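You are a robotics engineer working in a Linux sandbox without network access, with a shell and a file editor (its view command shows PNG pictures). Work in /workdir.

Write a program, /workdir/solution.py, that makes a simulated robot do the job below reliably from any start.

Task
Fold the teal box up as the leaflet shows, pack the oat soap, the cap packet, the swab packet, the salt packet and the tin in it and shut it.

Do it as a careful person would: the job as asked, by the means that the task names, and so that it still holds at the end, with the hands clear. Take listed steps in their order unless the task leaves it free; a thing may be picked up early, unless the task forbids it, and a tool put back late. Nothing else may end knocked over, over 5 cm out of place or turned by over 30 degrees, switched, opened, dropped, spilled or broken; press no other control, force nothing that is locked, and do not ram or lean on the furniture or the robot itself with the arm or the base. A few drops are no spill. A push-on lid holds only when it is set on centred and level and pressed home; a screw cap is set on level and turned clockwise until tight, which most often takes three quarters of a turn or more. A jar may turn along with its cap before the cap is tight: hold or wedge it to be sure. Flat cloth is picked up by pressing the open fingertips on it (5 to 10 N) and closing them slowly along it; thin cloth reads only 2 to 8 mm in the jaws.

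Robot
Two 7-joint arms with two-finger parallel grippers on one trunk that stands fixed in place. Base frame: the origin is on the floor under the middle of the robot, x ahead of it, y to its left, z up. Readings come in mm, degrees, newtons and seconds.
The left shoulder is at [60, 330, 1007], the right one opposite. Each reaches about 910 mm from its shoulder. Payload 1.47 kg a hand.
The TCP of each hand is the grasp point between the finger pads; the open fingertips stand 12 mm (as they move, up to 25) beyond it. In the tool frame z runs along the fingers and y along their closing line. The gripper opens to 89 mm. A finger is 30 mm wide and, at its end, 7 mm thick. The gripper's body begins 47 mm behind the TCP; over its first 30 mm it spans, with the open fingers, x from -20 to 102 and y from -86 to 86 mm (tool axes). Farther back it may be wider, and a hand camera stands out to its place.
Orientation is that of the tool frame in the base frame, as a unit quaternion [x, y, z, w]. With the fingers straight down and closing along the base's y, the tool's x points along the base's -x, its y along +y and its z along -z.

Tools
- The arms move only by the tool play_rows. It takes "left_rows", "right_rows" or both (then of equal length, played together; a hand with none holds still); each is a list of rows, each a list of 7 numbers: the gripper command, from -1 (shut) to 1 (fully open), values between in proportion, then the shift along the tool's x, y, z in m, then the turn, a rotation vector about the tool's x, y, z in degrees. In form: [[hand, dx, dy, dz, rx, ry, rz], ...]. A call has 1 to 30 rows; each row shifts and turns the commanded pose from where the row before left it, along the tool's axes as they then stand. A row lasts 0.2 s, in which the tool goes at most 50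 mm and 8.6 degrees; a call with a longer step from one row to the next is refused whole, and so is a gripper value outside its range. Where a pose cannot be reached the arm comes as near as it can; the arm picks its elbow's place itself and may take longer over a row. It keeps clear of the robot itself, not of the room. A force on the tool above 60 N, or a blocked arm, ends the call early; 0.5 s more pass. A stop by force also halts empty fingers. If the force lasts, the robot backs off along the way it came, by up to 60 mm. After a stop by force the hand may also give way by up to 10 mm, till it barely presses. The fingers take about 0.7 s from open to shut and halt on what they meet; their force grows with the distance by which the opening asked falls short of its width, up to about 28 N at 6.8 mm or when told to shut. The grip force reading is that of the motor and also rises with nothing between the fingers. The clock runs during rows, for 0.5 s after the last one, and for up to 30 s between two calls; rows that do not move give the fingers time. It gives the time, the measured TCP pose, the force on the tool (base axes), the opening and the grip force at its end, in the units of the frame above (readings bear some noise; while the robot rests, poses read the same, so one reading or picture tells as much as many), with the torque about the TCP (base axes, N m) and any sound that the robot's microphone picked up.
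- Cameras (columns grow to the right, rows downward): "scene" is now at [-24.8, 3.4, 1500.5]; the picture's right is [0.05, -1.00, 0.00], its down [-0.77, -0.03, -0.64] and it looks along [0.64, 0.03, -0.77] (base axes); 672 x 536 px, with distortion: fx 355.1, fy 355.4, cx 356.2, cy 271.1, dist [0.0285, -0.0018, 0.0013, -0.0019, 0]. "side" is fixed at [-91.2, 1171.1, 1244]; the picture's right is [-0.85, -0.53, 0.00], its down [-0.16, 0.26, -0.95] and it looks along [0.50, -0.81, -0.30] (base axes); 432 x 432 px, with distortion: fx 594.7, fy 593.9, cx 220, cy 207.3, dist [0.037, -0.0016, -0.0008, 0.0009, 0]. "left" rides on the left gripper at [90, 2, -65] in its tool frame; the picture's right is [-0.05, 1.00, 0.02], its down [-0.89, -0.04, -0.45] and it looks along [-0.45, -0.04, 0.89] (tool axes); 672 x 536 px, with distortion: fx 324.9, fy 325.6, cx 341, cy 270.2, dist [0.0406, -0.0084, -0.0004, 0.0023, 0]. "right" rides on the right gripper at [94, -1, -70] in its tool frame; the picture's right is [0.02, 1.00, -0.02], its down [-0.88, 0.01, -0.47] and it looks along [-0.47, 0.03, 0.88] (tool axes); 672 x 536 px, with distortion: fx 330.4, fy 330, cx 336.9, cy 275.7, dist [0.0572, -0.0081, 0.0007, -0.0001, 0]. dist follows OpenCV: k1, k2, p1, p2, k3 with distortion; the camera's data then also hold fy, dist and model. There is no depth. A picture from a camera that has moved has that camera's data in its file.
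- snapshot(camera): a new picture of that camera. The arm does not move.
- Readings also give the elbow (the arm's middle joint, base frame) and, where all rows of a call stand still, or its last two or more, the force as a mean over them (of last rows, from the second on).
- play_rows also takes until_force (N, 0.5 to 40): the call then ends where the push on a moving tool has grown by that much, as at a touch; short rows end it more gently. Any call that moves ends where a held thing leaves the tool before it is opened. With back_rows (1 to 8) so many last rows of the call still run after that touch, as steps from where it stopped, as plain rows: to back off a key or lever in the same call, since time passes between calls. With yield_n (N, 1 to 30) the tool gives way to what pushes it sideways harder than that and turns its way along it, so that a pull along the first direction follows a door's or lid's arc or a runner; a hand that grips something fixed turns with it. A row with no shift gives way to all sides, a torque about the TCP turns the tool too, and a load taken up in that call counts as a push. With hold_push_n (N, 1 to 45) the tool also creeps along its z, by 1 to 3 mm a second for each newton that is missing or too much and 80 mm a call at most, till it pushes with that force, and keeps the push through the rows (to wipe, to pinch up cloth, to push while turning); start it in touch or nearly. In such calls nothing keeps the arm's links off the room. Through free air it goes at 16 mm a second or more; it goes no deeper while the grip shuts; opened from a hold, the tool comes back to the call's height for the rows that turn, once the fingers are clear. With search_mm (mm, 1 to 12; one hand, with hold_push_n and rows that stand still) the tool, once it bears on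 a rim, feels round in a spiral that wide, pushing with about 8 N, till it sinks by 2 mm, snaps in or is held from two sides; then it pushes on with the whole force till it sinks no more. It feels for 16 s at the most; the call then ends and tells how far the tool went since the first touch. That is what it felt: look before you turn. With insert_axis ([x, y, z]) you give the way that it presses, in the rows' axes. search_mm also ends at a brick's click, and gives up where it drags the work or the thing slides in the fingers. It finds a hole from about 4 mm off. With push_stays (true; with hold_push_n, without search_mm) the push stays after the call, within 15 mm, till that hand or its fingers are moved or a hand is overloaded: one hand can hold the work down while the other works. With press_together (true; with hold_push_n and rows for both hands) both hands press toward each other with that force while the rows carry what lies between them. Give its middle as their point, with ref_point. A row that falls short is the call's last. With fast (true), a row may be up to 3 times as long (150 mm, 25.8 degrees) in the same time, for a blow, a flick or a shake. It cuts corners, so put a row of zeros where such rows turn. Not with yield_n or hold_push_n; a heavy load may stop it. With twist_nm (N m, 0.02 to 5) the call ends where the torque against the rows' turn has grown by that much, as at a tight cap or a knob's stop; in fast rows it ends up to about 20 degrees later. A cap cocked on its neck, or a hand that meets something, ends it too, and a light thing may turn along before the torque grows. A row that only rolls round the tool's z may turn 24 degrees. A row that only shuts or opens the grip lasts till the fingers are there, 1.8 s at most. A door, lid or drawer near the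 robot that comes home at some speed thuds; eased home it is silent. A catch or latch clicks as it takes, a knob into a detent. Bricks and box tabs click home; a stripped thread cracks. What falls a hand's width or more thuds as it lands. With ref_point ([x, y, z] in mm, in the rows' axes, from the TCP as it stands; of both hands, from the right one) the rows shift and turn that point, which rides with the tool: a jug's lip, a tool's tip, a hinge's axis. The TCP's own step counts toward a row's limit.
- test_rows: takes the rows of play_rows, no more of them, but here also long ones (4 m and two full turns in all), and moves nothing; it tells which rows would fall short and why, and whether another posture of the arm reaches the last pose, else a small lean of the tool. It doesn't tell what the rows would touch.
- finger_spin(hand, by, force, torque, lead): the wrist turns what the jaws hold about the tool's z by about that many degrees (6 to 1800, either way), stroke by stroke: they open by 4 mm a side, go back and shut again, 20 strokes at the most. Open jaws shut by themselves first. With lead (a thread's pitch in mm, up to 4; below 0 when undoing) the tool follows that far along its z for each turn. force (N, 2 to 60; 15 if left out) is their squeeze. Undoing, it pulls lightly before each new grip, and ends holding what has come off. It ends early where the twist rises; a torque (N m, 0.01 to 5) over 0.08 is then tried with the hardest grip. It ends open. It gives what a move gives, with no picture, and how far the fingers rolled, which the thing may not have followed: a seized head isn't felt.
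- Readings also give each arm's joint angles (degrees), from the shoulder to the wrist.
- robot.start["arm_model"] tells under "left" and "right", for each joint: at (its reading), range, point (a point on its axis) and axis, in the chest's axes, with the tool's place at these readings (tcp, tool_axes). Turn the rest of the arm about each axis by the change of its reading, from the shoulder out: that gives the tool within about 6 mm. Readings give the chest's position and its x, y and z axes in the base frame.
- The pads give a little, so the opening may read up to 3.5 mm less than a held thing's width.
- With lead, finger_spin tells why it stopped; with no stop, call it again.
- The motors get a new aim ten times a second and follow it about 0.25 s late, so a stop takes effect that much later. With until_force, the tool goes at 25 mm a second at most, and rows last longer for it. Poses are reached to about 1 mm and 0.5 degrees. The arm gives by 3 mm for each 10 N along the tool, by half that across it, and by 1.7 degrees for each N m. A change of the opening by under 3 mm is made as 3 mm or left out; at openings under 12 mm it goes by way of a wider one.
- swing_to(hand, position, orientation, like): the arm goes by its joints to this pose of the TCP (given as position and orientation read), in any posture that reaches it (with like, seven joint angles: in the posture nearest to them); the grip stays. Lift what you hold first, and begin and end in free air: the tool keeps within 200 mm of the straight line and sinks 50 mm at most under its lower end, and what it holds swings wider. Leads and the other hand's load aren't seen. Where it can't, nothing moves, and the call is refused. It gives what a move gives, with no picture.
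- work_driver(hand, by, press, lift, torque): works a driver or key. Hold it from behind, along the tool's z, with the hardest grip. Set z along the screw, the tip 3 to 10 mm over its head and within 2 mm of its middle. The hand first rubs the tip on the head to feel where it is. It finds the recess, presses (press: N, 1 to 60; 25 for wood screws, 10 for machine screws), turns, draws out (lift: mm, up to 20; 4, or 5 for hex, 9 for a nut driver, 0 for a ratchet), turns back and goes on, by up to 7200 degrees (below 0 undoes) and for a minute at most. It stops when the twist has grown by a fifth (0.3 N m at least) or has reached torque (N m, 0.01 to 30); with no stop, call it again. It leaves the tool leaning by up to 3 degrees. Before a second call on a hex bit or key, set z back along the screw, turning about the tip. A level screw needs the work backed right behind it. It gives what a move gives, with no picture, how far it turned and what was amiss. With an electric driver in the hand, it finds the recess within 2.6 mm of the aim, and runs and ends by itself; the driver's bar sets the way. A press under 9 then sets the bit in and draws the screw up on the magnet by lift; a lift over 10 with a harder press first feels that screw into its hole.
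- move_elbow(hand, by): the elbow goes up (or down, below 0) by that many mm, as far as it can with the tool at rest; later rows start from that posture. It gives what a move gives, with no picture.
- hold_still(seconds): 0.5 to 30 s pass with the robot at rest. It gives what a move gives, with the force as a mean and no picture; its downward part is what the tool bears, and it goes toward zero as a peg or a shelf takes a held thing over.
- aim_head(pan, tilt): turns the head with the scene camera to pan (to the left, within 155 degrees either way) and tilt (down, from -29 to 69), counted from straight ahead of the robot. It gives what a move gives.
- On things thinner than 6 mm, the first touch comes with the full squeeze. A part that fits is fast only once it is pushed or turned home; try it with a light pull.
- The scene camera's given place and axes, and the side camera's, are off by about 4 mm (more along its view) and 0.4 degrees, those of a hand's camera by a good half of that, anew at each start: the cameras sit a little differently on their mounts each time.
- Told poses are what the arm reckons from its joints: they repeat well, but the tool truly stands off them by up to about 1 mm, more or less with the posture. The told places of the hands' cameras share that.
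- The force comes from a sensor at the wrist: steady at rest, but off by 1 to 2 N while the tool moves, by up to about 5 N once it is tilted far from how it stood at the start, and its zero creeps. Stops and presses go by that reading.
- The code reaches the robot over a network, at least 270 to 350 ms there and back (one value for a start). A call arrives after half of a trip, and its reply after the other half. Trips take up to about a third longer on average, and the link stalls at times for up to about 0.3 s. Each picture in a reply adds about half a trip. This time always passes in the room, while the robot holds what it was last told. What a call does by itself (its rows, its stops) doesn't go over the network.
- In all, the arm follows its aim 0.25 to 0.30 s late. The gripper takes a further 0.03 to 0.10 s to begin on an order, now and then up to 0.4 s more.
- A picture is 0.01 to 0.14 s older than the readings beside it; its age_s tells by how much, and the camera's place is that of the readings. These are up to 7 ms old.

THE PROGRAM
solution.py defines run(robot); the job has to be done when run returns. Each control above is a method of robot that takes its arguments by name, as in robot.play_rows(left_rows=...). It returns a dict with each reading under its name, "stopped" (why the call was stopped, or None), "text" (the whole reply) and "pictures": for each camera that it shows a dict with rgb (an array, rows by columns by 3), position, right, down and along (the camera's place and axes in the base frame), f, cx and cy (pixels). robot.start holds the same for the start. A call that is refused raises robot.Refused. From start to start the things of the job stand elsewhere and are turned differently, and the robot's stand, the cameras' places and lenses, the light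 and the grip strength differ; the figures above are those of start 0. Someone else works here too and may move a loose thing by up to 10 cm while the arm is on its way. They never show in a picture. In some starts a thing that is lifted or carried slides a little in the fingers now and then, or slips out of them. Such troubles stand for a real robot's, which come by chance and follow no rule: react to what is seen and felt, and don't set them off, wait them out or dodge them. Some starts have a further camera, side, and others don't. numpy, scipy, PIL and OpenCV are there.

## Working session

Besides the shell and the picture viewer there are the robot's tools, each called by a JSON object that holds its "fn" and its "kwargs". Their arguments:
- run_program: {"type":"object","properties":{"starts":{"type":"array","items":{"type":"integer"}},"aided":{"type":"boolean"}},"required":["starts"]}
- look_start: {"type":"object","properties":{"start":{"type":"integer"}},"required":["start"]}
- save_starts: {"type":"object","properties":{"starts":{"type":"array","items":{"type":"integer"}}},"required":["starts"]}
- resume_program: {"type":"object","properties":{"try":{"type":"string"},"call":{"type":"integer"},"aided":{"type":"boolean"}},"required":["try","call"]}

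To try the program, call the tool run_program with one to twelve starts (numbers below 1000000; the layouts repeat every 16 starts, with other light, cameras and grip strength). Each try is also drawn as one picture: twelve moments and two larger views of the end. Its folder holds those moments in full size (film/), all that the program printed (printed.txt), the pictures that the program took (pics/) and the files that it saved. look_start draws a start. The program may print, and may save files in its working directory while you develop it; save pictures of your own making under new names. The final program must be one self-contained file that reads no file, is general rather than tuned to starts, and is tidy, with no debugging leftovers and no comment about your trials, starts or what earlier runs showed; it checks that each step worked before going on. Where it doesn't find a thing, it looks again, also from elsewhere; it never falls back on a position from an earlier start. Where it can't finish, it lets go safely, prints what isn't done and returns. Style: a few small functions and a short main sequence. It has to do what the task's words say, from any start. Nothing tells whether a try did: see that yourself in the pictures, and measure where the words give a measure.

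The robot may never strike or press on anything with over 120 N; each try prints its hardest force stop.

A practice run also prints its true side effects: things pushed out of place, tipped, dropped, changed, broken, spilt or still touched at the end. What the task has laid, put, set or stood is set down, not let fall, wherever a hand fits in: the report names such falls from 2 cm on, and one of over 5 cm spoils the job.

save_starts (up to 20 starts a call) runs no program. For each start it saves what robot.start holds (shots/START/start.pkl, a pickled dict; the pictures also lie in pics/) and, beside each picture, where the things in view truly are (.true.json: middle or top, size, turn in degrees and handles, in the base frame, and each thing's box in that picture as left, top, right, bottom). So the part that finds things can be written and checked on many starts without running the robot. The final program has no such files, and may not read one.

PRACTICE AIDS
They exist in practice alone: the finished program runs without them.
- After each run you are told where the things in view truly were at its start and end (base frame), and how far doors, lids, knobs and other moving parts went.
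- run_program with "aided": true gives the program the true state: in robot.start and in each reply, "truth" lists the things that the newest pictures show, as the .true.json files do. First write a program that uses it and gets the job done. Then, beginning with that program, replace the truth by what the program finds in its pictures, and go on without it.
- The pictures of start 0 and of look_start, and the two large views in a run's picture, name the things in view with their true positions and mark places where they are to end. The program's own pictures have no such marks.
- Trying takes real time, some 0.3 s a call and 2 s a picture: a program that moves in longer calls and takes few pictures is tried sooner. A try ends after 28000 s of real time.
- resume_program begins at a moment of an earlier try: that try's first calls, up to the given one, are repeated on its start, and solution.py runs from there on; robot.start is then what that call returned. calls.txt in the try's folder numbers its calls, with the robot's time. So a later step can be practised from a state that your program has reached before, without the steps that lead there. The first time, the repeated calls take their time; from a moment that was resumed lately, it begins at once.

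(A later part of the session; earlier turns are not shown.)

View /workdir/tmp/m0.png

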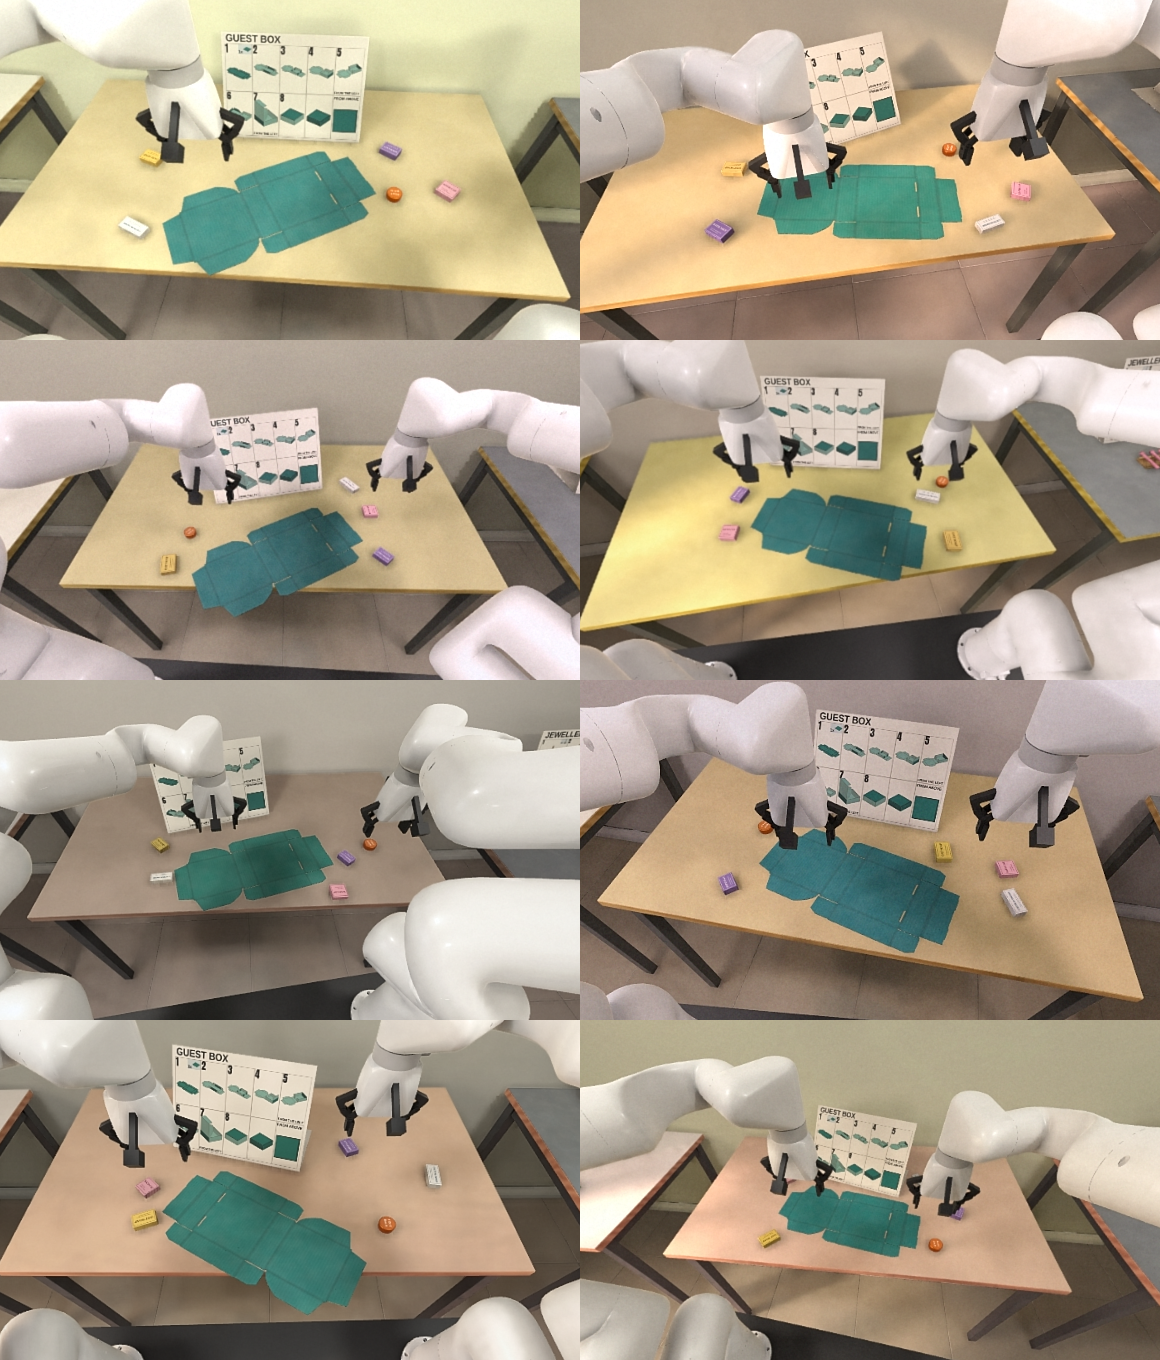

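View /workdir/tmp/m1.png

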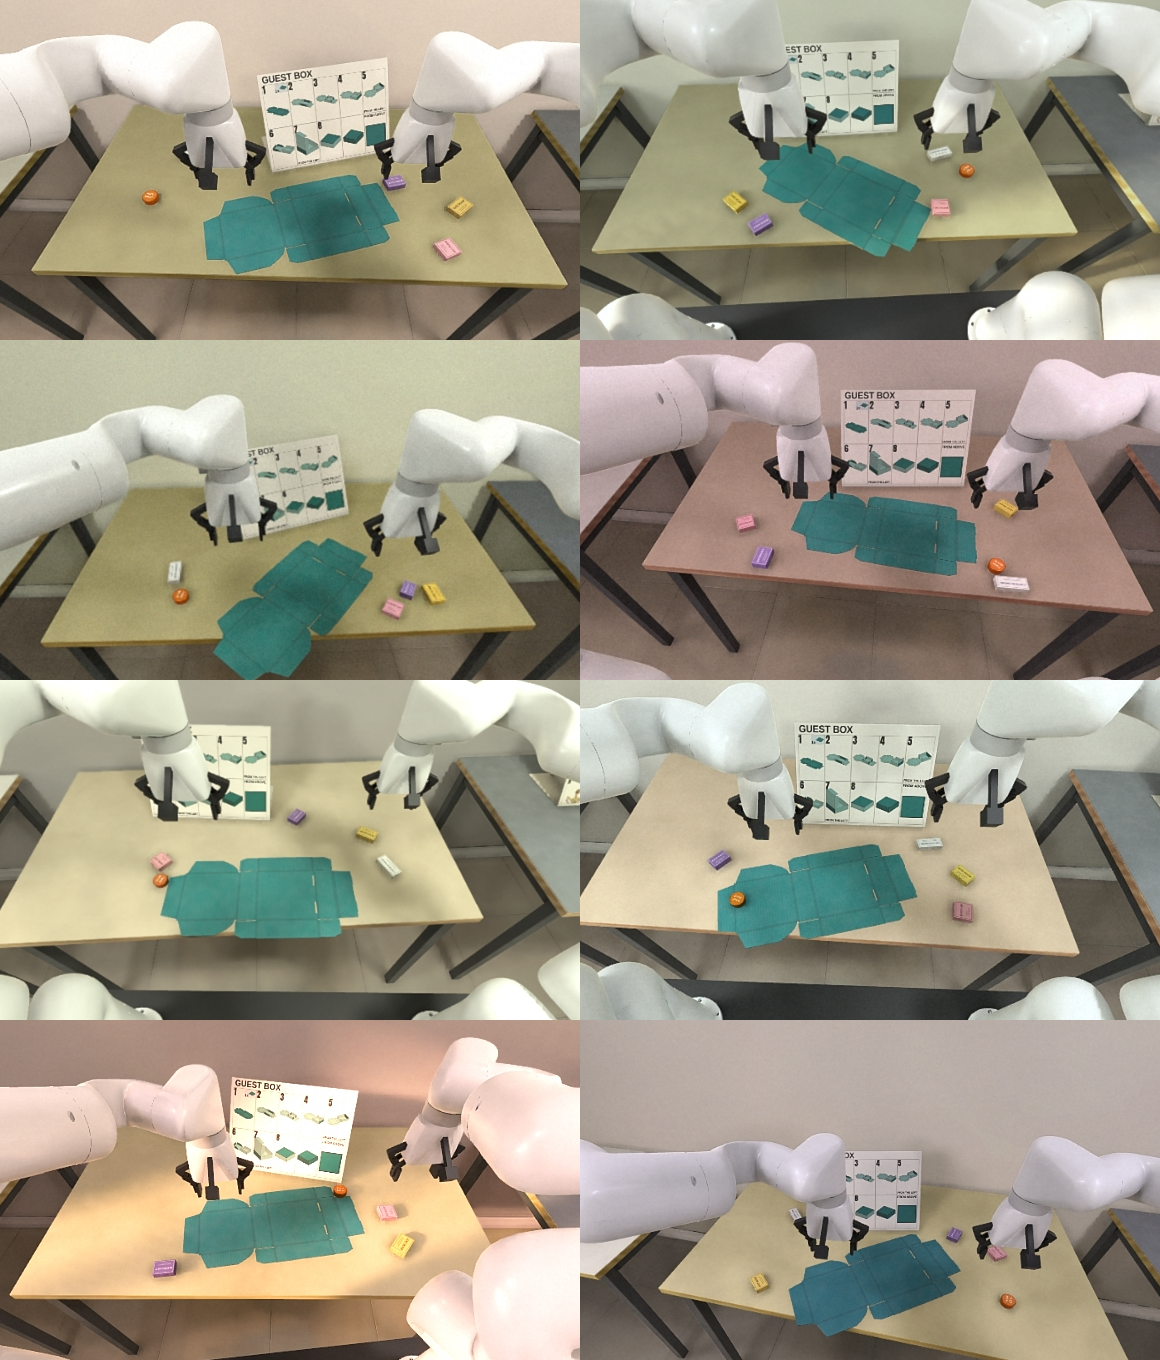

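```bash
cd /workdir; python3 -c "
import json,glob,pickle
for i in range(16):
    th={}
    for f in sorted(glob.glob(f'shots/{i}/pics/*.true.json')):
        for t in json.load(open(f))['things']: th[t['name']]=t
    d=pickle.load(open(f'shots/{i}/start.pkl','rb'))
    print(i, d['left_position'],d['right_position'],d['chest position'],d['head pan, tilt'], d['left_joint angles'], d['right_joint angles'], list(d['pictures']))
    for n,t in th.items():
        if 'moves' not in t: print('   ',n,t.get('centre',t.get('top')),t['size'],t['yaw'],t.get('tilt'),t.get('foot_top_z'))
    print('   ',[n[9:] for n,t in th.items() if 'moves' in t])
"
```

```text
0 [419.9, 193.2, 1067.4] [444.8, -674.4, 1026.0] [-0.1, 0.1, 1006.8] [2.6, 50.5] [72.3, -25.7, -41.1, 118.2, -16.8, 82.1, -143.6] [-16.2, 8.2, -27.7, 98.3, 3.9, 74.5, 135.3] ['scene', 'right', 'left', 'side']
    teal box [584.0, 24.0, 744.0] [167.0, 174.0, 2.0] 27.0 0 [743.0, 745.0]
    oat soap [700.0, 462.0, 752.0] [59.0, 40.0, 19.0] 68.0 0 [743.0, 762.0]
    teal box inside [583.0, 25.0, 745.0] [141.0, 141.0] 27.0 None None
    cap packet [617.0, -381.0, 752.0] [50.0, 50.0, 18.0] -132.0 0 [743.0, 761.0]
    swab packet [457.0, 432.0, 752.0] [71.0, 32.0, 18.0] 65.0 0 [743.0, 760.0]
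    salt packet [766.0, -243.0, 753.0] [56.0, 40.0, 21.0] 56.0 0 [743.0, 764.0]
    tin [596.0, -233.0, 752.0] [42.0, 42.0, 19.0] 86.0 0 [743.0, 762.0]
    ['left lid wing', 'lid', 'left back ear', 'lid flap', 'back wall', 'right lid wing', 'right back ear', 'left side', 'right side']
1 [462.7, -1.5, 1009.0] [389.1, -333.0, 1086.7] [0.0, 0.0, 1006.9] [-13.7, 47.7] [27.4, 8.9, 13.0, 99.5, -2.1, 71.8, -139.0] [81.6, -58.0, -45.9, 120.7, -38.8, 103.7, -137.8] ['scene', 'right', 'left', 'side']
    teal box [609.0, -215.0, 746.0] [167.0, 174.0, 2.0] -15.0 0 [745.0, 747.0]
    oat soap [825.0, 206.0, 755.0] [63.0, 43.0, 19.0] 73.0 0 [745.0, 764.0]
    teal box inside [609.0, -213.0, 747.0] [141.0, 141.0] -15.0 None None
    cap packet [539.0, -588.0, 754.0] [50.0, 50.0, 18.0] -31.0 0 [745.0, 763.0]
    swab packet [454.0, -450.0, 754.0] [70.0, 31.0, 17.0] 98.0 0 [745.0, 763.0]
    salt packet [597.0, 237.0, 755.0] [59.0, 42.0, 19.0] -133.0 0 [745.0, 765.0]
    tin [754.0, -457.0, 755.0] [45.0, 45.0, 19.0] -32.0 0 [745.0, 764.0]
    ['left back ear', 'left lid wing', 'left side', 'back wall', 'lid', 'left front ear', 'lid flap', 'inner wall', 'wall top']
2 [505.4, 221.5, 984.8] [589.0, -269.6, 970.9] [0.1, -0.0, 1006.9] [3.1, 49.5] [13.4, -2.8, 0.3, 117.1, 0.0, 65.6, -166.2] [-54.0, 30.4, 74.2, 100.2, -30.6, 73.3, -152.4] ['scene', 'right', 'left', 'side']
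    teal box [537.0, -25.0, 740.0] [167.0, 174.0, 2.0] 31.0 0 [739.0, 741.0]
    oat soap [438.0, 391.0, 748.0] [66.0, 45.0, 19.0] 14.0 0 [739.0, 757.0]
    teal box inside [536.0, -24.0, 741.0] [141.0, 141.0] 31.0 None None
    cap packet [702.0, -275.0, 748.0] [50.0, 50.0, 18.0] 3.0 0 [739.0, 757.0]
    swab packet [844.0, -213.0, 748.0] [80.0, 36.0, 19.0] 38.0 0 [739.0, 757.0]
    salt packet [504.0, -289.0, 748.0] [54.0, 39.0, 19.0] 47.0 0 [739.0, 758.0]
    tin [569.0, 358.0, 748.0] [41.0, 41.0, 18.0] -33.0 0 [739.0, 757.0]
    ['right lid wing', 'inner wall', 'wall top', 'left front ear', 'lid', 'right back ear', 'front wall', 'lid flap', 'back wall']
3 [440.4, 142.7, 1052.2] [461.9, -267.4, 982.2] [0.0, 0.0, 1007.1] [-6.7, 55.0] [38.8, -10.9, -11.3, 114.4, -2.2, 76.4, -151.8] [82.9, -32.4, -62.8, 126.0, -30.1, 72.7, -146.0] ['scene', 'right', 'left', 'side']
    teal box [446.0, -73.0, 750.0] [167.0, 174.0, 2.0] -21.0 0 [749.0, 751.0]
    oat soap [381.0, -348.0, 759.0] [66.0, 45.0, 19.0] 174.0 0 [749.0, 768.0]
    teal box inside [447.0, -72.0, 751.0] [141.0, 141.0] -21.0 None None
    cap packet [494.0, 341.0, 758.0] [50.0, 50.0, 18.0] -98.0 0 [749.0, 767.0]
    swab packet [567.0, -319.0, 759.0] [80.0, 36.0, 18.0] 68.0 0 [749.0, 768.0]
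    salt packet [652.0, 328.0, 759.0] [57.0, 41.0, 19.0] -27.0 0 [749.0, 768.0]
    tin [627.0, -388.0, 758.0] [44.0, 44.0, 18.0] -40.0 0 [749.0, 767.0]
    ['right front ear', 'inner wall', 'wall top', 'front wall', 'right side', 'left lid wing', 'left front ear', 'lid', 'left back ear']
4 [556.9, 7.6, 972.6] [430.0, -419.6, 1017.6] [0.1, 0.1, 1006.9] [-8.7, 50.4] [12.2, 26.1, 26.9, 84.2, -12.1, 72.6, -139.6] [-63.3, -26.4, 41.7, 126.9, 17.9, 74.2, 150.2] ['scene', 'right', 'left', 'side']
    teal box [592.0, -180.0, 738.0] [167.0, 174.0, 2.0] 9.0 0 [737.0, 739.0]
    oat soap [724.0, 234.0, 747.0] [60.0, 40.0, 20.0] -143.0 0 [737.0, 757.0]
    teal box inside [591.0, -179.0, 739.0] [141.0, 141.0] 9.0 None None
    cap packet [424.0, -362.0, 746.0] [50.0, 50.0, 18.0] 85.0 0 [737.0, 755.0]
    swab packet [567.0, 217.0, 746.0] [71.0, 32.0, 18.0] 88.0 0 [737.0, 755.0]
    salt packet [560.0, -439.0, 747.0] [53.0, 38.0, 21.0] 28.0 0 [737.0, 758.0]
    tin [611.0, -552.0, 747.0] [48.0, 48.0, 20.0] -173.0 0 [737.0, 757.0]
    ['lid', 'back wall', 'left lid wing', 'right lid wing', 'left back ear', 'right back ear', 'lid flap', 'left front ear', 'left side']
5 [433.4, 162.6, 1012.1] [410.6, -214.2, 1074.3] [0.0, 0.1, 1007.1] [4.2, 52.3] [50.4, -14.4, -23.7, 123.2, -6.1, 70.1, -150.6] [89.3, -40.5, -49.7, 118.5, -29.8, 90.3, -132.7] ['scene', 'right', 'left', 'side']
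    teal box [491.0, 7.0, 750.0] [167.0, 174.0, 2.0] -21.0 0 [749.0, 751.0]
    oat soap [637.0, -168.0, 759.0] [65.0, 44.0, 21.0] 4.0 0 [749.0, 770.0]
    teal box inside [491.0, 8.0, 751.0] [141.0, 141.0] -21.0 None None
    cap packet [588.0, -345.0, 758.0] [50.0, 50.0, 18.0] 9.0 0 [749.0, 767.0]
    swab packet [476.0, -343.0, 759.0] [74.0, 33.0, 19.0] 18.0 0 [749.0, 768.0]
    salt packet [478.0, 422.0, 759.0] [54.0, 38.0, 20.0] 35.0 0 [749.0, 769.0]
    tin [700.0, 376.0, 758.0] [47.0, 47.0, 18.0] 157.0 0 [749.0, 767.0]
    ['left back ear', 'left lid wing', 'back wall', 'left side', 'lid', 'inner wall', 'wall top', 'right back ear', 'front wall']
6 [411.2, 212.4, 1037.0] [463.2, -213.2, 1044.9] [-0.1, -0.2, 1007.0] [-1.5, 54.7] [70.8, -30.2, -41.8, 125.5, -20.0, 78.7, -142.8] [94.3, -31.7, -62.2, 114.6, -27.6, 82.5, -140.1] ['scene', 'right', 'left', 'side']
    teal box [436.0, 95.0, 739.0] [167.0, 174.0, 2.0] 148.0 0 [738.0, 740.0]
    oat soap [443.0, 344.0, 748.0] [63.0, 43.0, 20.0] 109.0 0 [738.0, 757.0]
    teal box inside [435.0, 94.0, 740.0] [141.0, 141.0] 148.0 None None
    cap packet [556.0, 359.0, 747.0] [50.0, 50.0, 18.0] -136.0 0 [738.0, 756.0]
    swab packet [576.0, -490.0, 747.0] [78.0, 35.0, 18.0] 170.0 0 [738.0, 756.0]
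    salt packet [702.0, -255.0, 748.0] [59.0, 42.0, 21.0] 19.0 0 [738.0, 759.0]
    tin [408.0, -312.0, 748.0] [44.0, 44.0, 20.0] 176.0 0 [738.0, 758.0]
    ['right front ear', 'front wall', 'right side', 'wall top', 'left lid wing', 'inner wall', 'left back ear', 'left front ear', 'lid']
7 [394.0, 241.9, 1072.2] [451.8, -99.4, 1017.7] [0.1, 0.1, 1007.0] [12.0, 49.5] [68.9, -36.2, -39.0, 123.3, -22.0, 86.8, -142.9] [27.4, -4.4, 3.0, 113.5, 0.3, 70.9, -149.7] ['scene', 'right', 'left', 'side']
    teal box [589.0, 94.0, 738.0] [167.0, 174.0, 2.0] -5.0 0 [737.0, 739.0]
    oat soap [426.0, 431.0, 747.0] [67.0, 45.0, 20.0] 139.0 0 [737.0, 756.0]
    teal box inside [589.0, 95.0, 739.0] [141.0, 141.0] -5.0 None None
    cap packet [753.0, 486.0, 746.0] [50.0, 50.0, 18.0] 140.0 0 [737.0, 755.0]
    swab packet [857.0, -94.0, 745.0] [72.0, 32.0, 17.0] 34.0 0 [737.0, 754.0]
    salt packet [691.0, -251.0, 747.0] [56.0, 40.0, 20.0] -17.0 0 [737.0, 757.0]
    tin [517.0, -165.0, 747.0] [48.0, 48.0, 21.0] -168.0 0 [737.0, 757.0]
    ['left front ear', 'inner wall', 'wall top', 'front wall', 'left side', 'left back ear', 'left lid wing', 'right front ear', 'back wall']
8 [436.7, 152.3, 1034.0] [492.8, -231.8, 997.9] [-0.0, -0.0, 1007.0] [0.8, 49.2] [49.4, -13.1, -21.7, 118.7, -5.0, 73.6, -150.5] [97.9, -29.0, -72.7, 117.0, -28.8, 74.5, -144.1] ['scene', 'right', 'left', 'side']
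    teal box [576.0, -74.0, 738.0] [167.0, 174.0, 2.0] 16.0 0 [737.0, 739.0]
    oat soap [600.0, -467.0, 747.0] [65.0, 44.0, 19.0] -50.0 0 [737.0, 756.0]
    teal box inside [576.0, -73.0, 739.0] [141.0, 141.0] 16.0 None None
    cap packet [456.0, -390.0, 746.0] [50.0, 50.0, 18.0] -156.0 0 [737.0, 755.0]
    swab packet [830.0, 393.0, 746.0] [73.0, 33.0, 18.0] 108.0 0 [737.0, 756.0]
    salt packet [698.0, -293.0, 747.0] [60.0, 43.0, 20.0] 106.0 0 [737.0, 757.0]
    tin [624.0, 461.0, 747.0] [47.0, 47.0, 20.0] -101.0 0 [737.0, 757.0]
    ['left front ear', 'front wall', 'wall top', 'left side', 'inner wall', 'left lid wing', 'lid', 'lid flap', 'left back ear']
9 [372.9, 118.8, 1078.5] [405.6, -222.6, 1040.9] [-0.1, -0.1, 1007.0] [-2.7, 54.4] [43.4, -19.8, -7.7, 118.3, -2.6, 81.4, -143.5] [64.6, -30.2, -37.6, 126.4, -18.2, 79.0, -145.4] ['scene', 'right', 'left', 'side']
    teal box [449.0, -39.0, 751.0] [167.0, 174.0, 2.0] -33.0 0 [750.0, 752.0]
    oat soap [455.0, 338.0, 760.0] [62.0, 42.0, 21.0] -133.0 0 [750.0, 771.0]
    teal box inside [450.0, -38.0, 752.0] [141.0, 141.0] -33.0 None None
    cap packet [406.0, -273.0, 759.0] [50.0, 50.0, 18.0] 86.0 0 [750.0, 768.0]
    swab packet [621.0, -317.0, 759.0] [77.0, 34.0, 18.0] -74.0 0 [750.0, 768.0]
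    salt packet [375.0, 253.0, 760.0] [57.0, 41.0, 21.0] 125.0 0 [750.0, 771.0]
    tin [541.0, -389.0, 759.0] [48.0, 48.0, 20.0] 123.0 0 [750.0, 769.0]
    ['inner wall', 'wall top', 'right front ear', 'front wall', 'left back ear', 'left side', 'right side', 'left front ear', 'left lid wing']
10 [509.8, 19.2, 1056.9] [442.7, -314.2, 1041.7] [-0.0, -0.2, 1006.8] [-8.5, 41.3] [14.8, 14.7, 23.5, 85.0, -5.9, 81.6, -141.5] [80.9, -44.9, -56.2, 121.0, -35.9, 88.3, -144.5] ['scene', 'right', 'left', 'side']
    teal box [622.0, -184.0, 745.0] [167.0, 174.0, 2.0] 43.0 0 [744.0, 746.0]
    oat soap [512.0, -521.0, 754.0] [65.0, 44.0, 19.0] 0.0 0 [744.0, 763.0]
    teal box inside [621.0, -183.0, 746.0] [141.0, 141.0] 43.0 None None
    cap packet [481.0, -383.0, 753.0] [50.0, 50.0, 18.0] -131.0 0 [744.0, 762.0]
    swab packet [717.0, 244.0, 754.0] [81.0, 36.0, 19.0] -178.0 0 [744.0, 763.0]
    salt packet [537.0, -452.0, 755.0] [52.0, 37.0, 21.0] -37.0 0 [744.0, 765.0]
    tin [617.0, 216.0, 754.0] [47.0, 47.0, 19.0] 167.0 0 [744.0, 763.0]
    ['right lid wing', 'left side', 'lid', 'left back ear', 'lid flap', 'right back ear', 'back wall', 'left front ear', 'left lid wing']
11 [504.6, 98.1, 1019.5] [499.5, -316.9, 996.2] [-0.2, 0.0, 1007.0] [0.5, 50.4] [11.7, 4.7, 16.5, 102.9, -1.4, 72.6, -151.4] [90.6, -37.1, -72.3, 117.1, -35.9, 78.6, -149.5] ['scene', 'right', 'left', 'side']
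    teal box [623.0, -165.0, 747.0] [167.0, 174.0, 2.0] -11.0 0 [746.0, 748.0]
    oat soap [715.0, -483.0, 757.0] [59.0, 40.0, 21.0] 41.0 0 [746.0, 767.0]
    teal box inside [623.0, -164.0, 748.0] [141.0, 141.0] -11.0 None None
    cap packet [649.0, 335.0, 755.0] [50.0, 50.0, 18.0] 110.0 0 [746.0, 764.0]
    swab packet [434.0, -415.0, 755.0] [81.0, 36.0, 18.0] 84.0 0 [746.0, 764.0]
    salt packet [518.0, 259.0, 756.0] [60.0, 43.0, 20.0] -10.0 0 [746.0, 766.0]
    tin [492.0, -392.0, 755.0] [45.0, 45.0, 19.0] 41.0 0 [746.0, 765.0]
    ['left front ear', 'inner wall', 'wall top', 'front wall', 'left lid wing', 'left back ear', 'left side', 'lid', 'right front ear']
12 [421.2, 191.8, 1085.1] [548.1, -258.9, 999.0] [0.1, -0.0, 1007.0] [0.7, 53.1] [72.5, -25.0, -40.7, 115.0, -16.1, 84.7, -143.8] [115.3, -46.9, -81.3, 104.2, -46.2, 86.6, -138.4] ['scene', 'right', 'left', 'side']
    teal box [436.0, -2.0, 747.0] [167.0, 174.0, 2.0] 2.0 0 [746.0, 748.0]
    oat soap [665.0, -271.0, 756.0] [62.0, 42.0, 21.0] 60.0 0 [746.0, 767.0]
    teal box inside [436.0, -1.0, 748.0] [141.0, 141.0] 2.0 None None
    cap packet [547.0, 392.0, 755.0] [50.0, 50.0, 18.0] 48.0 0 [746.0, 764.0]
    swab packet [532.0, -316.0, 755.0] [76.0, 34.0, 19.0] 29.0 0 [746.0, 765.0]
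    salt packet [751.0, -38.0, 755.0] [58.0, 42.0, 19.0] 144.0 0 [746.0, 764.0]
    tin [474.0, 375.0, 755.0] [43.0, 43.0, 18.0] 161.0 0 [746.0, 764.0]
    ['inner wall', 'right front ear', 'wall top', 'front wall', 'lid', 'back wall', 'left lid wing', 'right lid wing', 'right side']
13 [435.0, 158.8, 994.5] [408.7, -216.7, 1070.1] [0.0, -0.1, 1007.1] [2.1, 56.1] [49.3, -13.0, -22.8, 125.0, -5.5, 67.1, -150.8] [88.8, -41.2, -49.6, 119.6, -30.1, 89.9, -132.7] ['scene', 'right', 'left', 'side']
    teal box [440.0, 8.0, 739.0] [167.0, 174.0, 2.0] 14.0 0 [738.0, 740.0]
    oat soap [486.0, -340.0, 748.0] [58.0, 39.0, 21.0] -137.0 0 [738.0, 758.0]
    teal box inside [440.0, 9.0, 740.0] [141.0, 141.0] 14.0 None None
    cap packet [366.0, -318.0, 747.0] [50.0, 50.0, 18.0] -11.0 0 [738.0, 756.0]
    swab packet [604.0, -259.0, 746.0] [76.0, 34.0, 17.0] 96.0 0 [738.0, 755.0]
    salt packet [518.0, 385.0, 748.0] [55.0, 39.0, 21.0] -41.0 0 [738.0, 758.0]
    tin [381.0, 299.0, 750.0] [42.0, 42.0, 20.0] 75.0 0 [740.0, 760.0]
    ['back wall', 'lid', 'right back ear', 'right lid wing', 'left back ear', 'left lid wing', 'right side', 'lid flap', 'left side']
14 [483.4, 81.4, 975.1] [452.6, -379.4, 1011.2] [-0.0, -0.1, 1006.8] [-6.0, 50.9] [15.3, 3.9, 15.5, 111.2, -1.3, 65.1, -148.8] [-59.6, -23.5, 45.2, 125.4, 17.3, 72.4, 157.7] ['scene', 'right', 'left', 'side']
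    teal box [544.0, -126.0, 739.0] [167.0, 174.0, 2.0] 3.0 0 [738.0, 740.0]
    oat soap [416.0, -421.0, 748.0] [65.0, 44.0, 20.0] 135.0 0 [738.0, 758.0]
    teal box inside [544.0, -125.0, 740.0] [141.0, 141.0] 3.0 None None
    cap packet [542.0, -418.0, 747.0] [50.0, 50.0, 18.0] 0.0 0 [738.0, 756.0]
    swab packet [804.0, 201.0, 748.0] [73.0, 33.0, 19.0] -177.0 0 [738.0, 757.0]
    salt packet [411.0, 268.0, 748.0] [58.0, 42.0, 20.0] 91.0 0 [738.0, 758.0]
    tin [647.0, -289.0, 749.0] [46.0, 46.0, 20.0] -101.0 3 [738.0, 761.0]
    ['lid', 'left lid wing', 'back wall', 'left back ear', 'lid flap', 'right lid wing', 'inner wall', 'right back ear', 'left front ear']
15 [445.0, 127.6, 1000.1] [459.8, -272.6, 1012.7] [0.1, -0.0, 1007.0] [7.0, 40.0] [44.4, -8.1, -15.8, 119.9, -2.4, 67.9, -150.3] [76.9, -29.8, -57.1, 122.8, -25.5, 75.9, -149.7] ['scene', 'right', 'left', 'side']
    teal box [593.0, -50.0, 739.0] [167.0, 174.0, 2.0] 29.0 0 [738.0, 740.0]
    oat soap [484.0, 389.0, 747.0] [58.0, 39.0, 19.0] 43.0 0 [738.0, 757.0]
    teal box inside [592.0, -49.0, 740.0] [141.0, 141.0] 29.0 None None
    cap packet [708.0, -395.0, 747.0] [50.0, 50.0, 18.0] -154.0 0 [738.0, 756.0]
    swab packet [813.0, 369.0, 747.0] [73.0, 32.0, 19.0] 36.0 0 [738.0, 757.0]
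    salt packet [781.0, -259.0, 747.0] [57.0, 41.0, 19.0] -27.0 0 [738.0, 757.0]
    tin [514.0, -382.0, 748.0] [41.0, 41.0, 20.0] 158.0 0 [738.0, 758.0]
    ['lid', 'left lid wing', 'lid flap', 'back wall', 'left back ear', 'left front ear', 'right lid wing', 'right back ear', 'left side']
```

```bash
cd /workdir; python3 -c "
import json,glob,pickle,numpy as np
parts={}
for i in range(16):
    th={}
    for f in sorted(glob.glob(f'shots/{i}/pics/*.true.json')):
        for t in json.load(open(f))['things']: th[t['name']]=t
    c=np.array(th['teal box inside']['top']);a=np.radians(th['teal box']['yaw'])
    R=np.array([[np.cos(a),-np.sin(a),0],[np.sin(a),np.cos(a),0],[0,0,1]])
    for n,t in th.items():
        if 'moves' in t:
            parts.setdefault(n,[]).append(np.r_[R.T@(np.array(t['centre'])-c),R.T@(np.array(t['pivot'])-c),R.T@np.array(t['axis']),t['shut_open'],R.T@(np.array(t.get('handles',[c])[0])-c),t['now']])
np.set_printoptions(suppress=True,precision=1,linewidth=200)
for n,v in sorted(parts.items()): print(n[9:].ljust(18),len(v),np.mean(v,0))
"
python3 -c "
import cv2,pickle,numpy as np
d=pickle.load(open('/workdir/shots/0/start.pkl','rb'))
p=d['pictures']['scene']
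def ray(u,v):
    K=np.array([[p['f'],0,p['cx']],[0,p['fy'],p['cy']],[0,0,1]])
    x,y=cv2.undistortPoints(np.array([[[u,v]]],float),K,p['dist'])[0,0]
    return p['along']+x*p['right']+y*p['down']
for u,v in [(283,218),(421,222)]:
    r=ray(u,v);print(p['position']+r*(743-p['position'][2])/r[2])
cv2.imwrite('/workdir/tmp/a.png',cv2.resize(d['pictures']['left']['rgb'][:,:,::-1],None,fx=2,fy=2,interpolation=cv2.INTER_CUBIC))
"
```

```text
back wall          11 [  0.3 113.1  -1.    0.2  86.   -1.    1.   -0.    0.   90.    0.    0.    0.    0.    0. ]
front wall         9 [  -0.2 -115.4   -1.    -0.4  -88.3   -1.    -1.     0.     0.    90.     0.     0.     0.     0.     0. ]
inner wall         11 [  -0.5 -173.8   -1.    -0.3 -147.2   -1.    -1.     0.     0.    90.     0.    -0.5 -192.4   -1.     0. ]
left back ear      14 [-110.2  112.3   -1.  -110.9   83.6   -1.     1.    -0.     0.    90.     0.   -99.1  134.7   -1.     0. ]
left front ear     12 [-110.4 -115.1   -1.  -111.2  -85.8   -1.    -1.     0.     0.    90.     0.   -99.5 -137.5   -1.     0. ]
left lid wing      15 [-101.3  227.4   -1.   -79.8  224.1   -1.     0.     1.     0.    90.     0.  -118.7  240.3   -1.     0. ]
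left side          11 [-110.5   -0.9   -1.   -83.3   -1.    -1.     0.     1.     0.    90.     0.     0.     0.     0.     0. ]
lid                14 [  0.3 223.6  -1.    0.3 140.1  -1.    1.   -0.    0.   90.    0.    0.    0.    0.    0. ]
lid flap           9 [  0.5 329.8  -1.    0.5 306.8  -1.    1.   -0.    0.   90.    0.    0.6 345.9  -1.    0. ]
right back ear     8 [110.8 112.1  -1.  111.3  83.3  -1.    1.   -0.    0.   90.    0.  106.7 134.4  -1.    0. ]
right front ear    6 [ 110.1 -115.3   -1.   110.9  -86.2   -1.    -1.     0.     0.    90.     0.   105.7 -138.2   -1.     0. ]
right lid wing     8 [102.1 227.2  -1.   80.8 223.7  -1.   -0.   -1.    0.   90.    0.  119.6 240.3  -1.    0. ]
right side         6 [110.7  -1.   -1.   83.4  -1.1  -1.    0.   -1.    0.   90.    0.    0.    0.    0.    0. ]
wall top           10 [  -0.2 -144.7   -1.    -0.3 -142.3   -1.    -1.     0.     0.    90.     0.     0.     0.     0.     0. ]
[804.29780248 271.11286519 743.        ]
[ 805.8106469  -161.41802216  743.        ]
```

View /workdir/tmp/a.png

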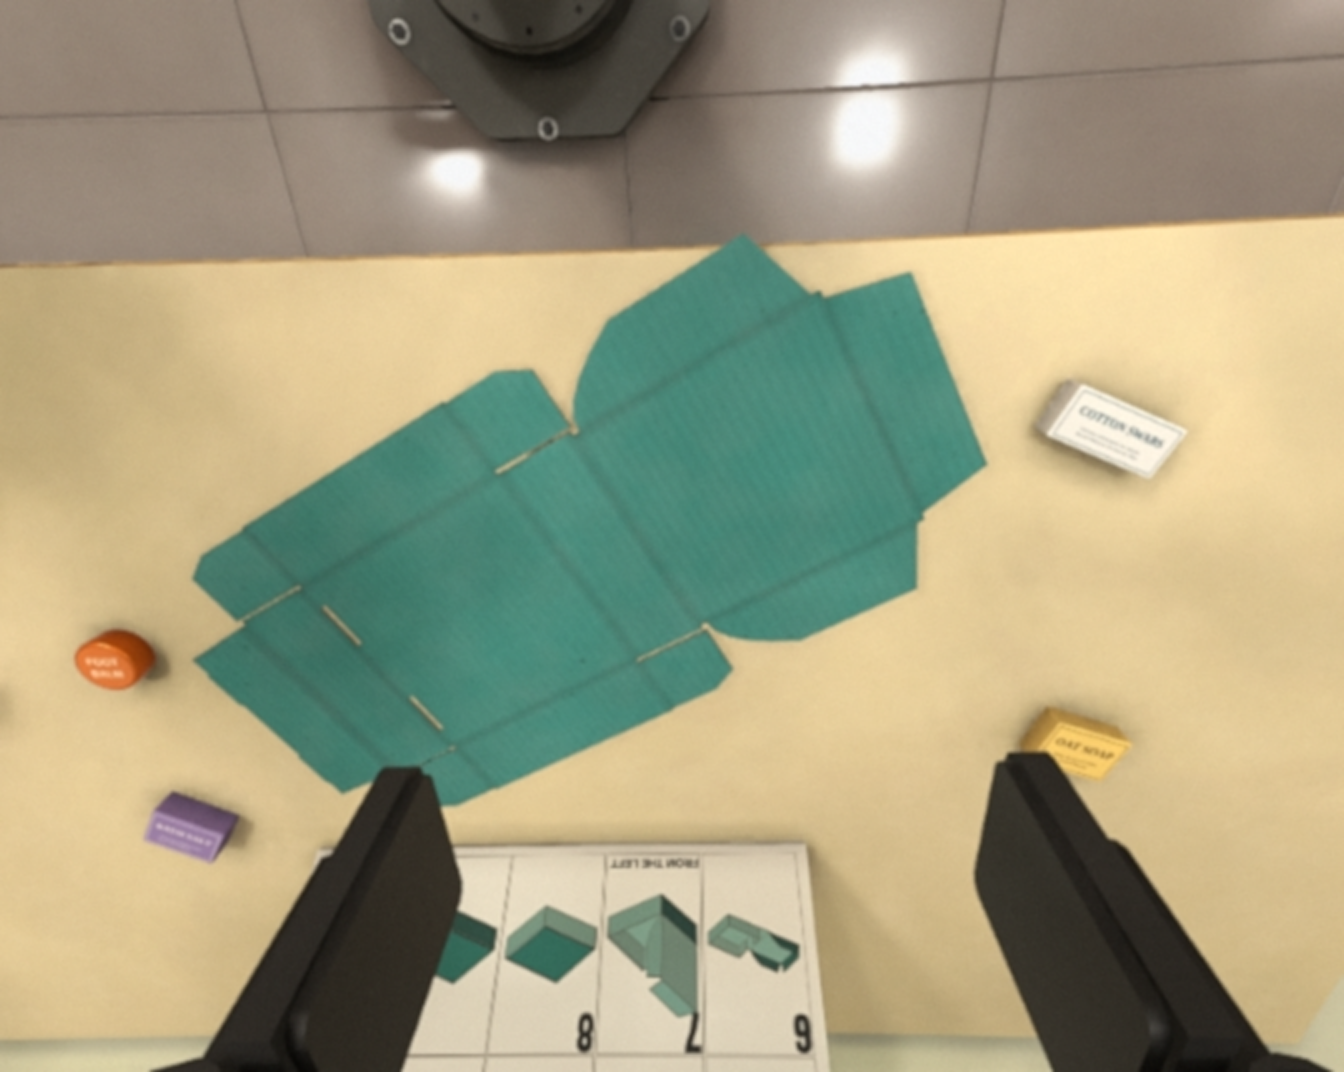

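```bash
mkdir -p /workdir/dev; cd /workdir/dev; cat > lib0.py <<'EOF'
import pickle
import numpy as np
import cv2
from scipy.spatial.transform import Rotation as Rot

np.set_printoptions(suppress=True, precision=1, linewidth=200)
DOWN = Rot.from_quat([0, 1, 0, 0])
def rz(a): return Rot.from_euler('z', a, degrees=True)
def ry(a): return Rot.from_euler('y', a, degrees=True)
def rx(a): return Rot.from_euler('x', a, degrees=True)

class Bot:
    def __init__(s, robot):
        s.r = robot; s.last = robot.start
        s.grip = {h: min(1., s.last[h + '_finger_gap'] / 44.4 - 1) for h in ('left', 'right')}
        s.n = 0
    def pose(s, h):
        return np.array(s.last[h + '_position'], float), Rot.from_quat(s.last[h + '_orientation'])
    def rows(s, h, p1, R1, step=45, turn=8, n=None):
        p0, R0 = s.pose(h)
        rv = (R0.inv() * R1).as_rotvec(degrees=True)
        n = n or int(max(1, np.ceil(np.linalg.norm(p1 - p0) / step), np.ceil(np.linalg.norm(rv) / turn)))
        out = []
        for i in range(n):
            R = R0 * Rot.from_rotvec(rv * i / n, degrees=True)
            out.append([s.grip[h], *(R.inv().apply(p1 - p0) / n / 1000), *(rv / n)])
        return [[float(x) for x in r] for r in out]
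    def move(s, h, p, R=None, grip=None, step=45, **kw):
        if grip is not None: s.grip[h] = grip
        R = s.pose(h)[1] if R is None else R
        rows = s.rows(h, np.array(p, float), R, step)
        for i in range(0, len(rows), 30):
            s.last = s.r.play_rows(**{h + '_rows': rows[i:i + 30]}, **kw)
            if s.last['stopped']: print('stopped', s.last['stopped']); break
        return s.last
    def snap(s, cam, name=None):
        r = s.r.snapshot(camera=cam)
        if name: pickle.dump(r, open(name + '.pkl', 'wb'))
        return r
EOF
cat > e1.py <<'EOF'
def run(robot):
    b = Bot(robot)
    r = b.move('left', [640, 170, 960], ry(-40) * DOWN)
    print(r['text']); print(r.keys(), r['pictures'].keys())
    for y in (170, 50, -70):
        for z in (960, 850):
            r = b.move('left', [740 + (z-850)*.4, y, z], ry(-40) * DOWN)
            r = b.snap('left', f'leaf_{y}_{z}')
    print(r['text'], r.keys())
    print(r.get('truth'))
EOF
cat lib0.py e1.py > ../solution.py
```

```text
(no output)
```

{"fn": "run_program", "kwargs": {"starts": [0], "aided": true}}

```text
start 0: the program ran to its end; ended at 15 s after 13 calls; force stops 0; side effects: none; picture: runs/002_start0/film.png
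truly, at the start (base frame, mm): teal box middle [584.0, 24.0, 744.0], turned 27.0 degrees; oat soap middle [700.0, 462.0, 752.0], turned 68.0 degrees; teal box inside top [583.0, 25.0, 745.0], turned 27.0 degrees; cap packet middle [617.0, -381.0, 752.0], turned -132.0 degrees; swab packet middle [457.0, 432.0, 752.0], turned 65.0 degrees; salt packet middle [766.0, -243.0, 753.0], turned 56.0 degrees; tin middle [596.0, -233.0, 752.0], turned 86.0 degrees; teal box left lid wing middle [389.0, 181.0, 744.0], turned to 0.0 degrees (shut 90.0, open 0.0); teal box lid middle [481.0, 224.0, 744.0], turned to 0.0 degrees (shut 90.0, open 0.0); teal box left back ear middle [434.0, 75.0, 744.0], turned to 0.0 degrees (shut 90.0, open 0.0); teal box lid flap middle [432.0, 319.0, 744.0], turned to 0.0 degrees (shut 90.0, open 0.0); teal box back wall middle [531.0, 126.0, 744.0], turned to -0.0 degrees (shut 90.0, open 0.0); teal box right lid wing middle [569.0, 274.0, 744.0], turned to 0.0 degrees (shut 90.0, open 0.0); teal box right back ear middle [630.0, 176.0, 744.0], turned to 0.0 degrees (shut 90.0, open 0.0); teal box left side middle [485.0, -26.0, 744.0], turned to -0.0 degrees (shut 90.0, open 0.0); teal box right side middle [682.0, 75.0, 744.0], turned to -0.0 degrees (shut 90.0, open 0.0)
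truly, at the end (base frame, mm): teal box middle [584.0, 24.0, 744.0], turned 27.0 degrees; oat soap middle [700.0, 462.0, 752.0], turned 68.0 degrees; teal box inside top [583.0, 25.0, 745.0], turned 27.0 degrees; cap packet middle [617.0, -381.0, 752.0], turned -132.0 degrees; swab packet middle [457.0, 432.0, 752.0], turned 65.0 degrees; salt packet middle [766.0, -243.0, 753.0], turned 56.0 degrees; tin middle [596.0, -233.0, 752.0], turned 86.0 degrees; teal box right front ear middle [734.0, -26.0, 744.0], turned to -0.0 degrees (shut 90.0, open 0.0); teal box wall top middle [649.0, -103.0, 744.0], turned to -0.0 degrees (shut 90.0, open 0.0); teal box inner wall middle [662.0, -129.0, 744.0], turned to -0.0 degrees (shut 90.0, open 0.0); teal box front wall middle [636.0, -77.0, 744.0], turned to -0.0 degrees (shut 90.0, open 0.0); teal box right side middle [682.0, 75.0, 744.0], turned to -0.0 degrees (shut 90.0, open 0.0); leaflet middle [904.0, 56.0, 875.0], turned -91.0 degrees; teal box left front ear middle [538.0, -127.0, 744.0], turned to -0.0 degrees (shut 90.0, open 0.0); teal box left side middle [485.0, -26.0, 744.0], turned to -0.0 degrees (shut 90.0, open 0.0); teal box right back ear middle [630.0, 176.0, 744.0], turned to 0.0 degrees (shut 90.0, open 0.0)
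truly, parts that move: teal box left lid wing turns from 90 (shut) to 0 (open) degrees: 0 at the start, 0 to 0 on the way, 0 at the end; teal box lid turns from 90 (shut) to 0 (open) degrees: 0 at the start, 0 to 0 on the way, 0 at the end; teal box left back ear turns from 90 (shut) to 0 (open) degrees: 0 at the start, 0 to 0 on the way, 0 at the end; teal box lid flap turns from 90 (shut) to 0 (open) degrees: 0 at the start, 0 to 0 on the way, 0 at the end; teal box back wall turns from 90 (shut) to 0 (open) degrees: -0 at the start, -0 to -0 on the way, -0 at the end; teal box right lid wing turns from 90 (shut) to 0 (open) degrees: 0 at the start, 0 to 0 on the way, 0 at the end; teal box right back ear turns from 90 (shut) to 0 (open) degrees: 0 at the start, 0 to 0 on the way, 0 at the end; teal box left side turns from 90 (shut) to 0 (open) degrees: -0 at the start, -0 to -0 on the way, -0 at the end
 'size': [59.0, 40.0, 19.0], 'yaw': 68.0, 'tilt': 0, 'foot_top_z': [743.0, 762.0]}, {'name': 'teal box inside', 'top': [583.0, 25.0, 745.0], 'size': [141.0, 141.0], 'yaw': 27.0}, {'name': 'cap packet', 'centre': [617.0, -381.0, 752.0], 'size': [50.0, 50.0, 18.0], 'yaw': -132.0, 'tilt': 0, 'foot_top_z': [743.0, 761.0]}, {'name': 'swab packet', 'centre': [457.0, 432.0, 752.0], 'size': [71.0, 32.0, 18.0], 'yaw': 65.0, 'tilt': 0, 'foot_top_z': [743.0, 760.0]}, {'name': 'salt packet', 'centre': [766.0, -243.0, 753.0], 'size': [56.0, 40.0, 21.0], 'yaw': 56.0, 'tilt': 0, 'foot_top_z': [743.0, 764.0]}, {'name': 'tin', 'centre': [596.0, -233.0, 752.0], 'size': [42.0, 42.0, 19.0], 'yaw': 86.0, 'tilt': 0, 'foot_top_z': [743.0, 762.0]}, {'name': 'teal box right front ear', 'centre': [734.0, -26.0, 744.0], 'handles': [[740.0, -49.0, 744.0]], 'moves': 'turns', 'axis': [-0.89, -0.46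, 0.0], 'pivot': [721.0, 0.0, 744.0], 'now': -0.0, 'shut_open': [90.0, 0.0]}, {'name': 'teal box wall top', 'centre': [649.0, -103.0, 744.0], 'moves': 'turns', 'axis': [-0.89, -0.46, 0.0], 'pivot': [648.0, -101.0, 744.0], 'now': -0.0, 'shut_open': [90.0, 0.0]}, {'name': 'teal box inner wall', 'centre': [662.0, -129.0, 744.0], 'handles': [[671.0, -146.0, 744.0]], 'moves': 'turns', 'axis': [-0.89, -0.46, 0.0], 'pivot': [650.0, -105.0, 744.0], 'now': -0.0, 'shut_open': [90.0, 0.0]}, {'name': 'teal box front wall', 'centre': [636.0, -77.0, 744.0], 'moves': 'turns', 'axis': [-0.89, -0.46, 0.0], 'pivot': [623.0, -53.0, 744.0], 'now': -0.0, 'shut_open': [90.0, 0.0]}, {'name': 'teal box right side', 'centre': [682.0, 75.0, 744.0], 'moves': 'turns', 'axis': [0.46, -0.89, 0.0], 'pivot': [658.0, 63.0, 744.0], 'now': -0.0, 'shut_open': [90.0, 0.0]}, {'name': 'leaflet', 'centre': [904.0, 56.0, 875.0], 'size': [420.0, 193.0, 265.0], 'yaw': -91.0, 'tilt': 0, 'foot_top_z': [743.0, 1008.0]}, {'name': 'teal box left front ear', 'centre': [538.0, -127.0, 744.0], 'handles': [[558.0, -143.0, 744.0]], 'moves': 'turns', 'axis': [-0.89, -0.46, 0.0], 'pivot': [524.0, -102.0, 744.0], 'now': -0.0, 'shut_open': [90.0, 0.0]}, {'name': 'teal box left side', 'centre': [485.0, -26.0, 744.0], 'moves': 'turns', 'axis': [-0.46, 0.89, 0.0], 'pivot': [509.0, -14.0, 744.0], 'now': -0.0, 'shut_open': [90.0, 0.0]}, {'name': 'teal box right back ear', 'centre': [630.0, 176.0, 744.0], 'handles': [[616.0, 194.0, 744.0]], 'moves': 'turns', 'axis': [0.89, 0.46, 0.0], 'pivot': [643.0, 151.0, 744.0], 'now': 0.0, 'shut_open': [90.0, 0.0]}]
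```

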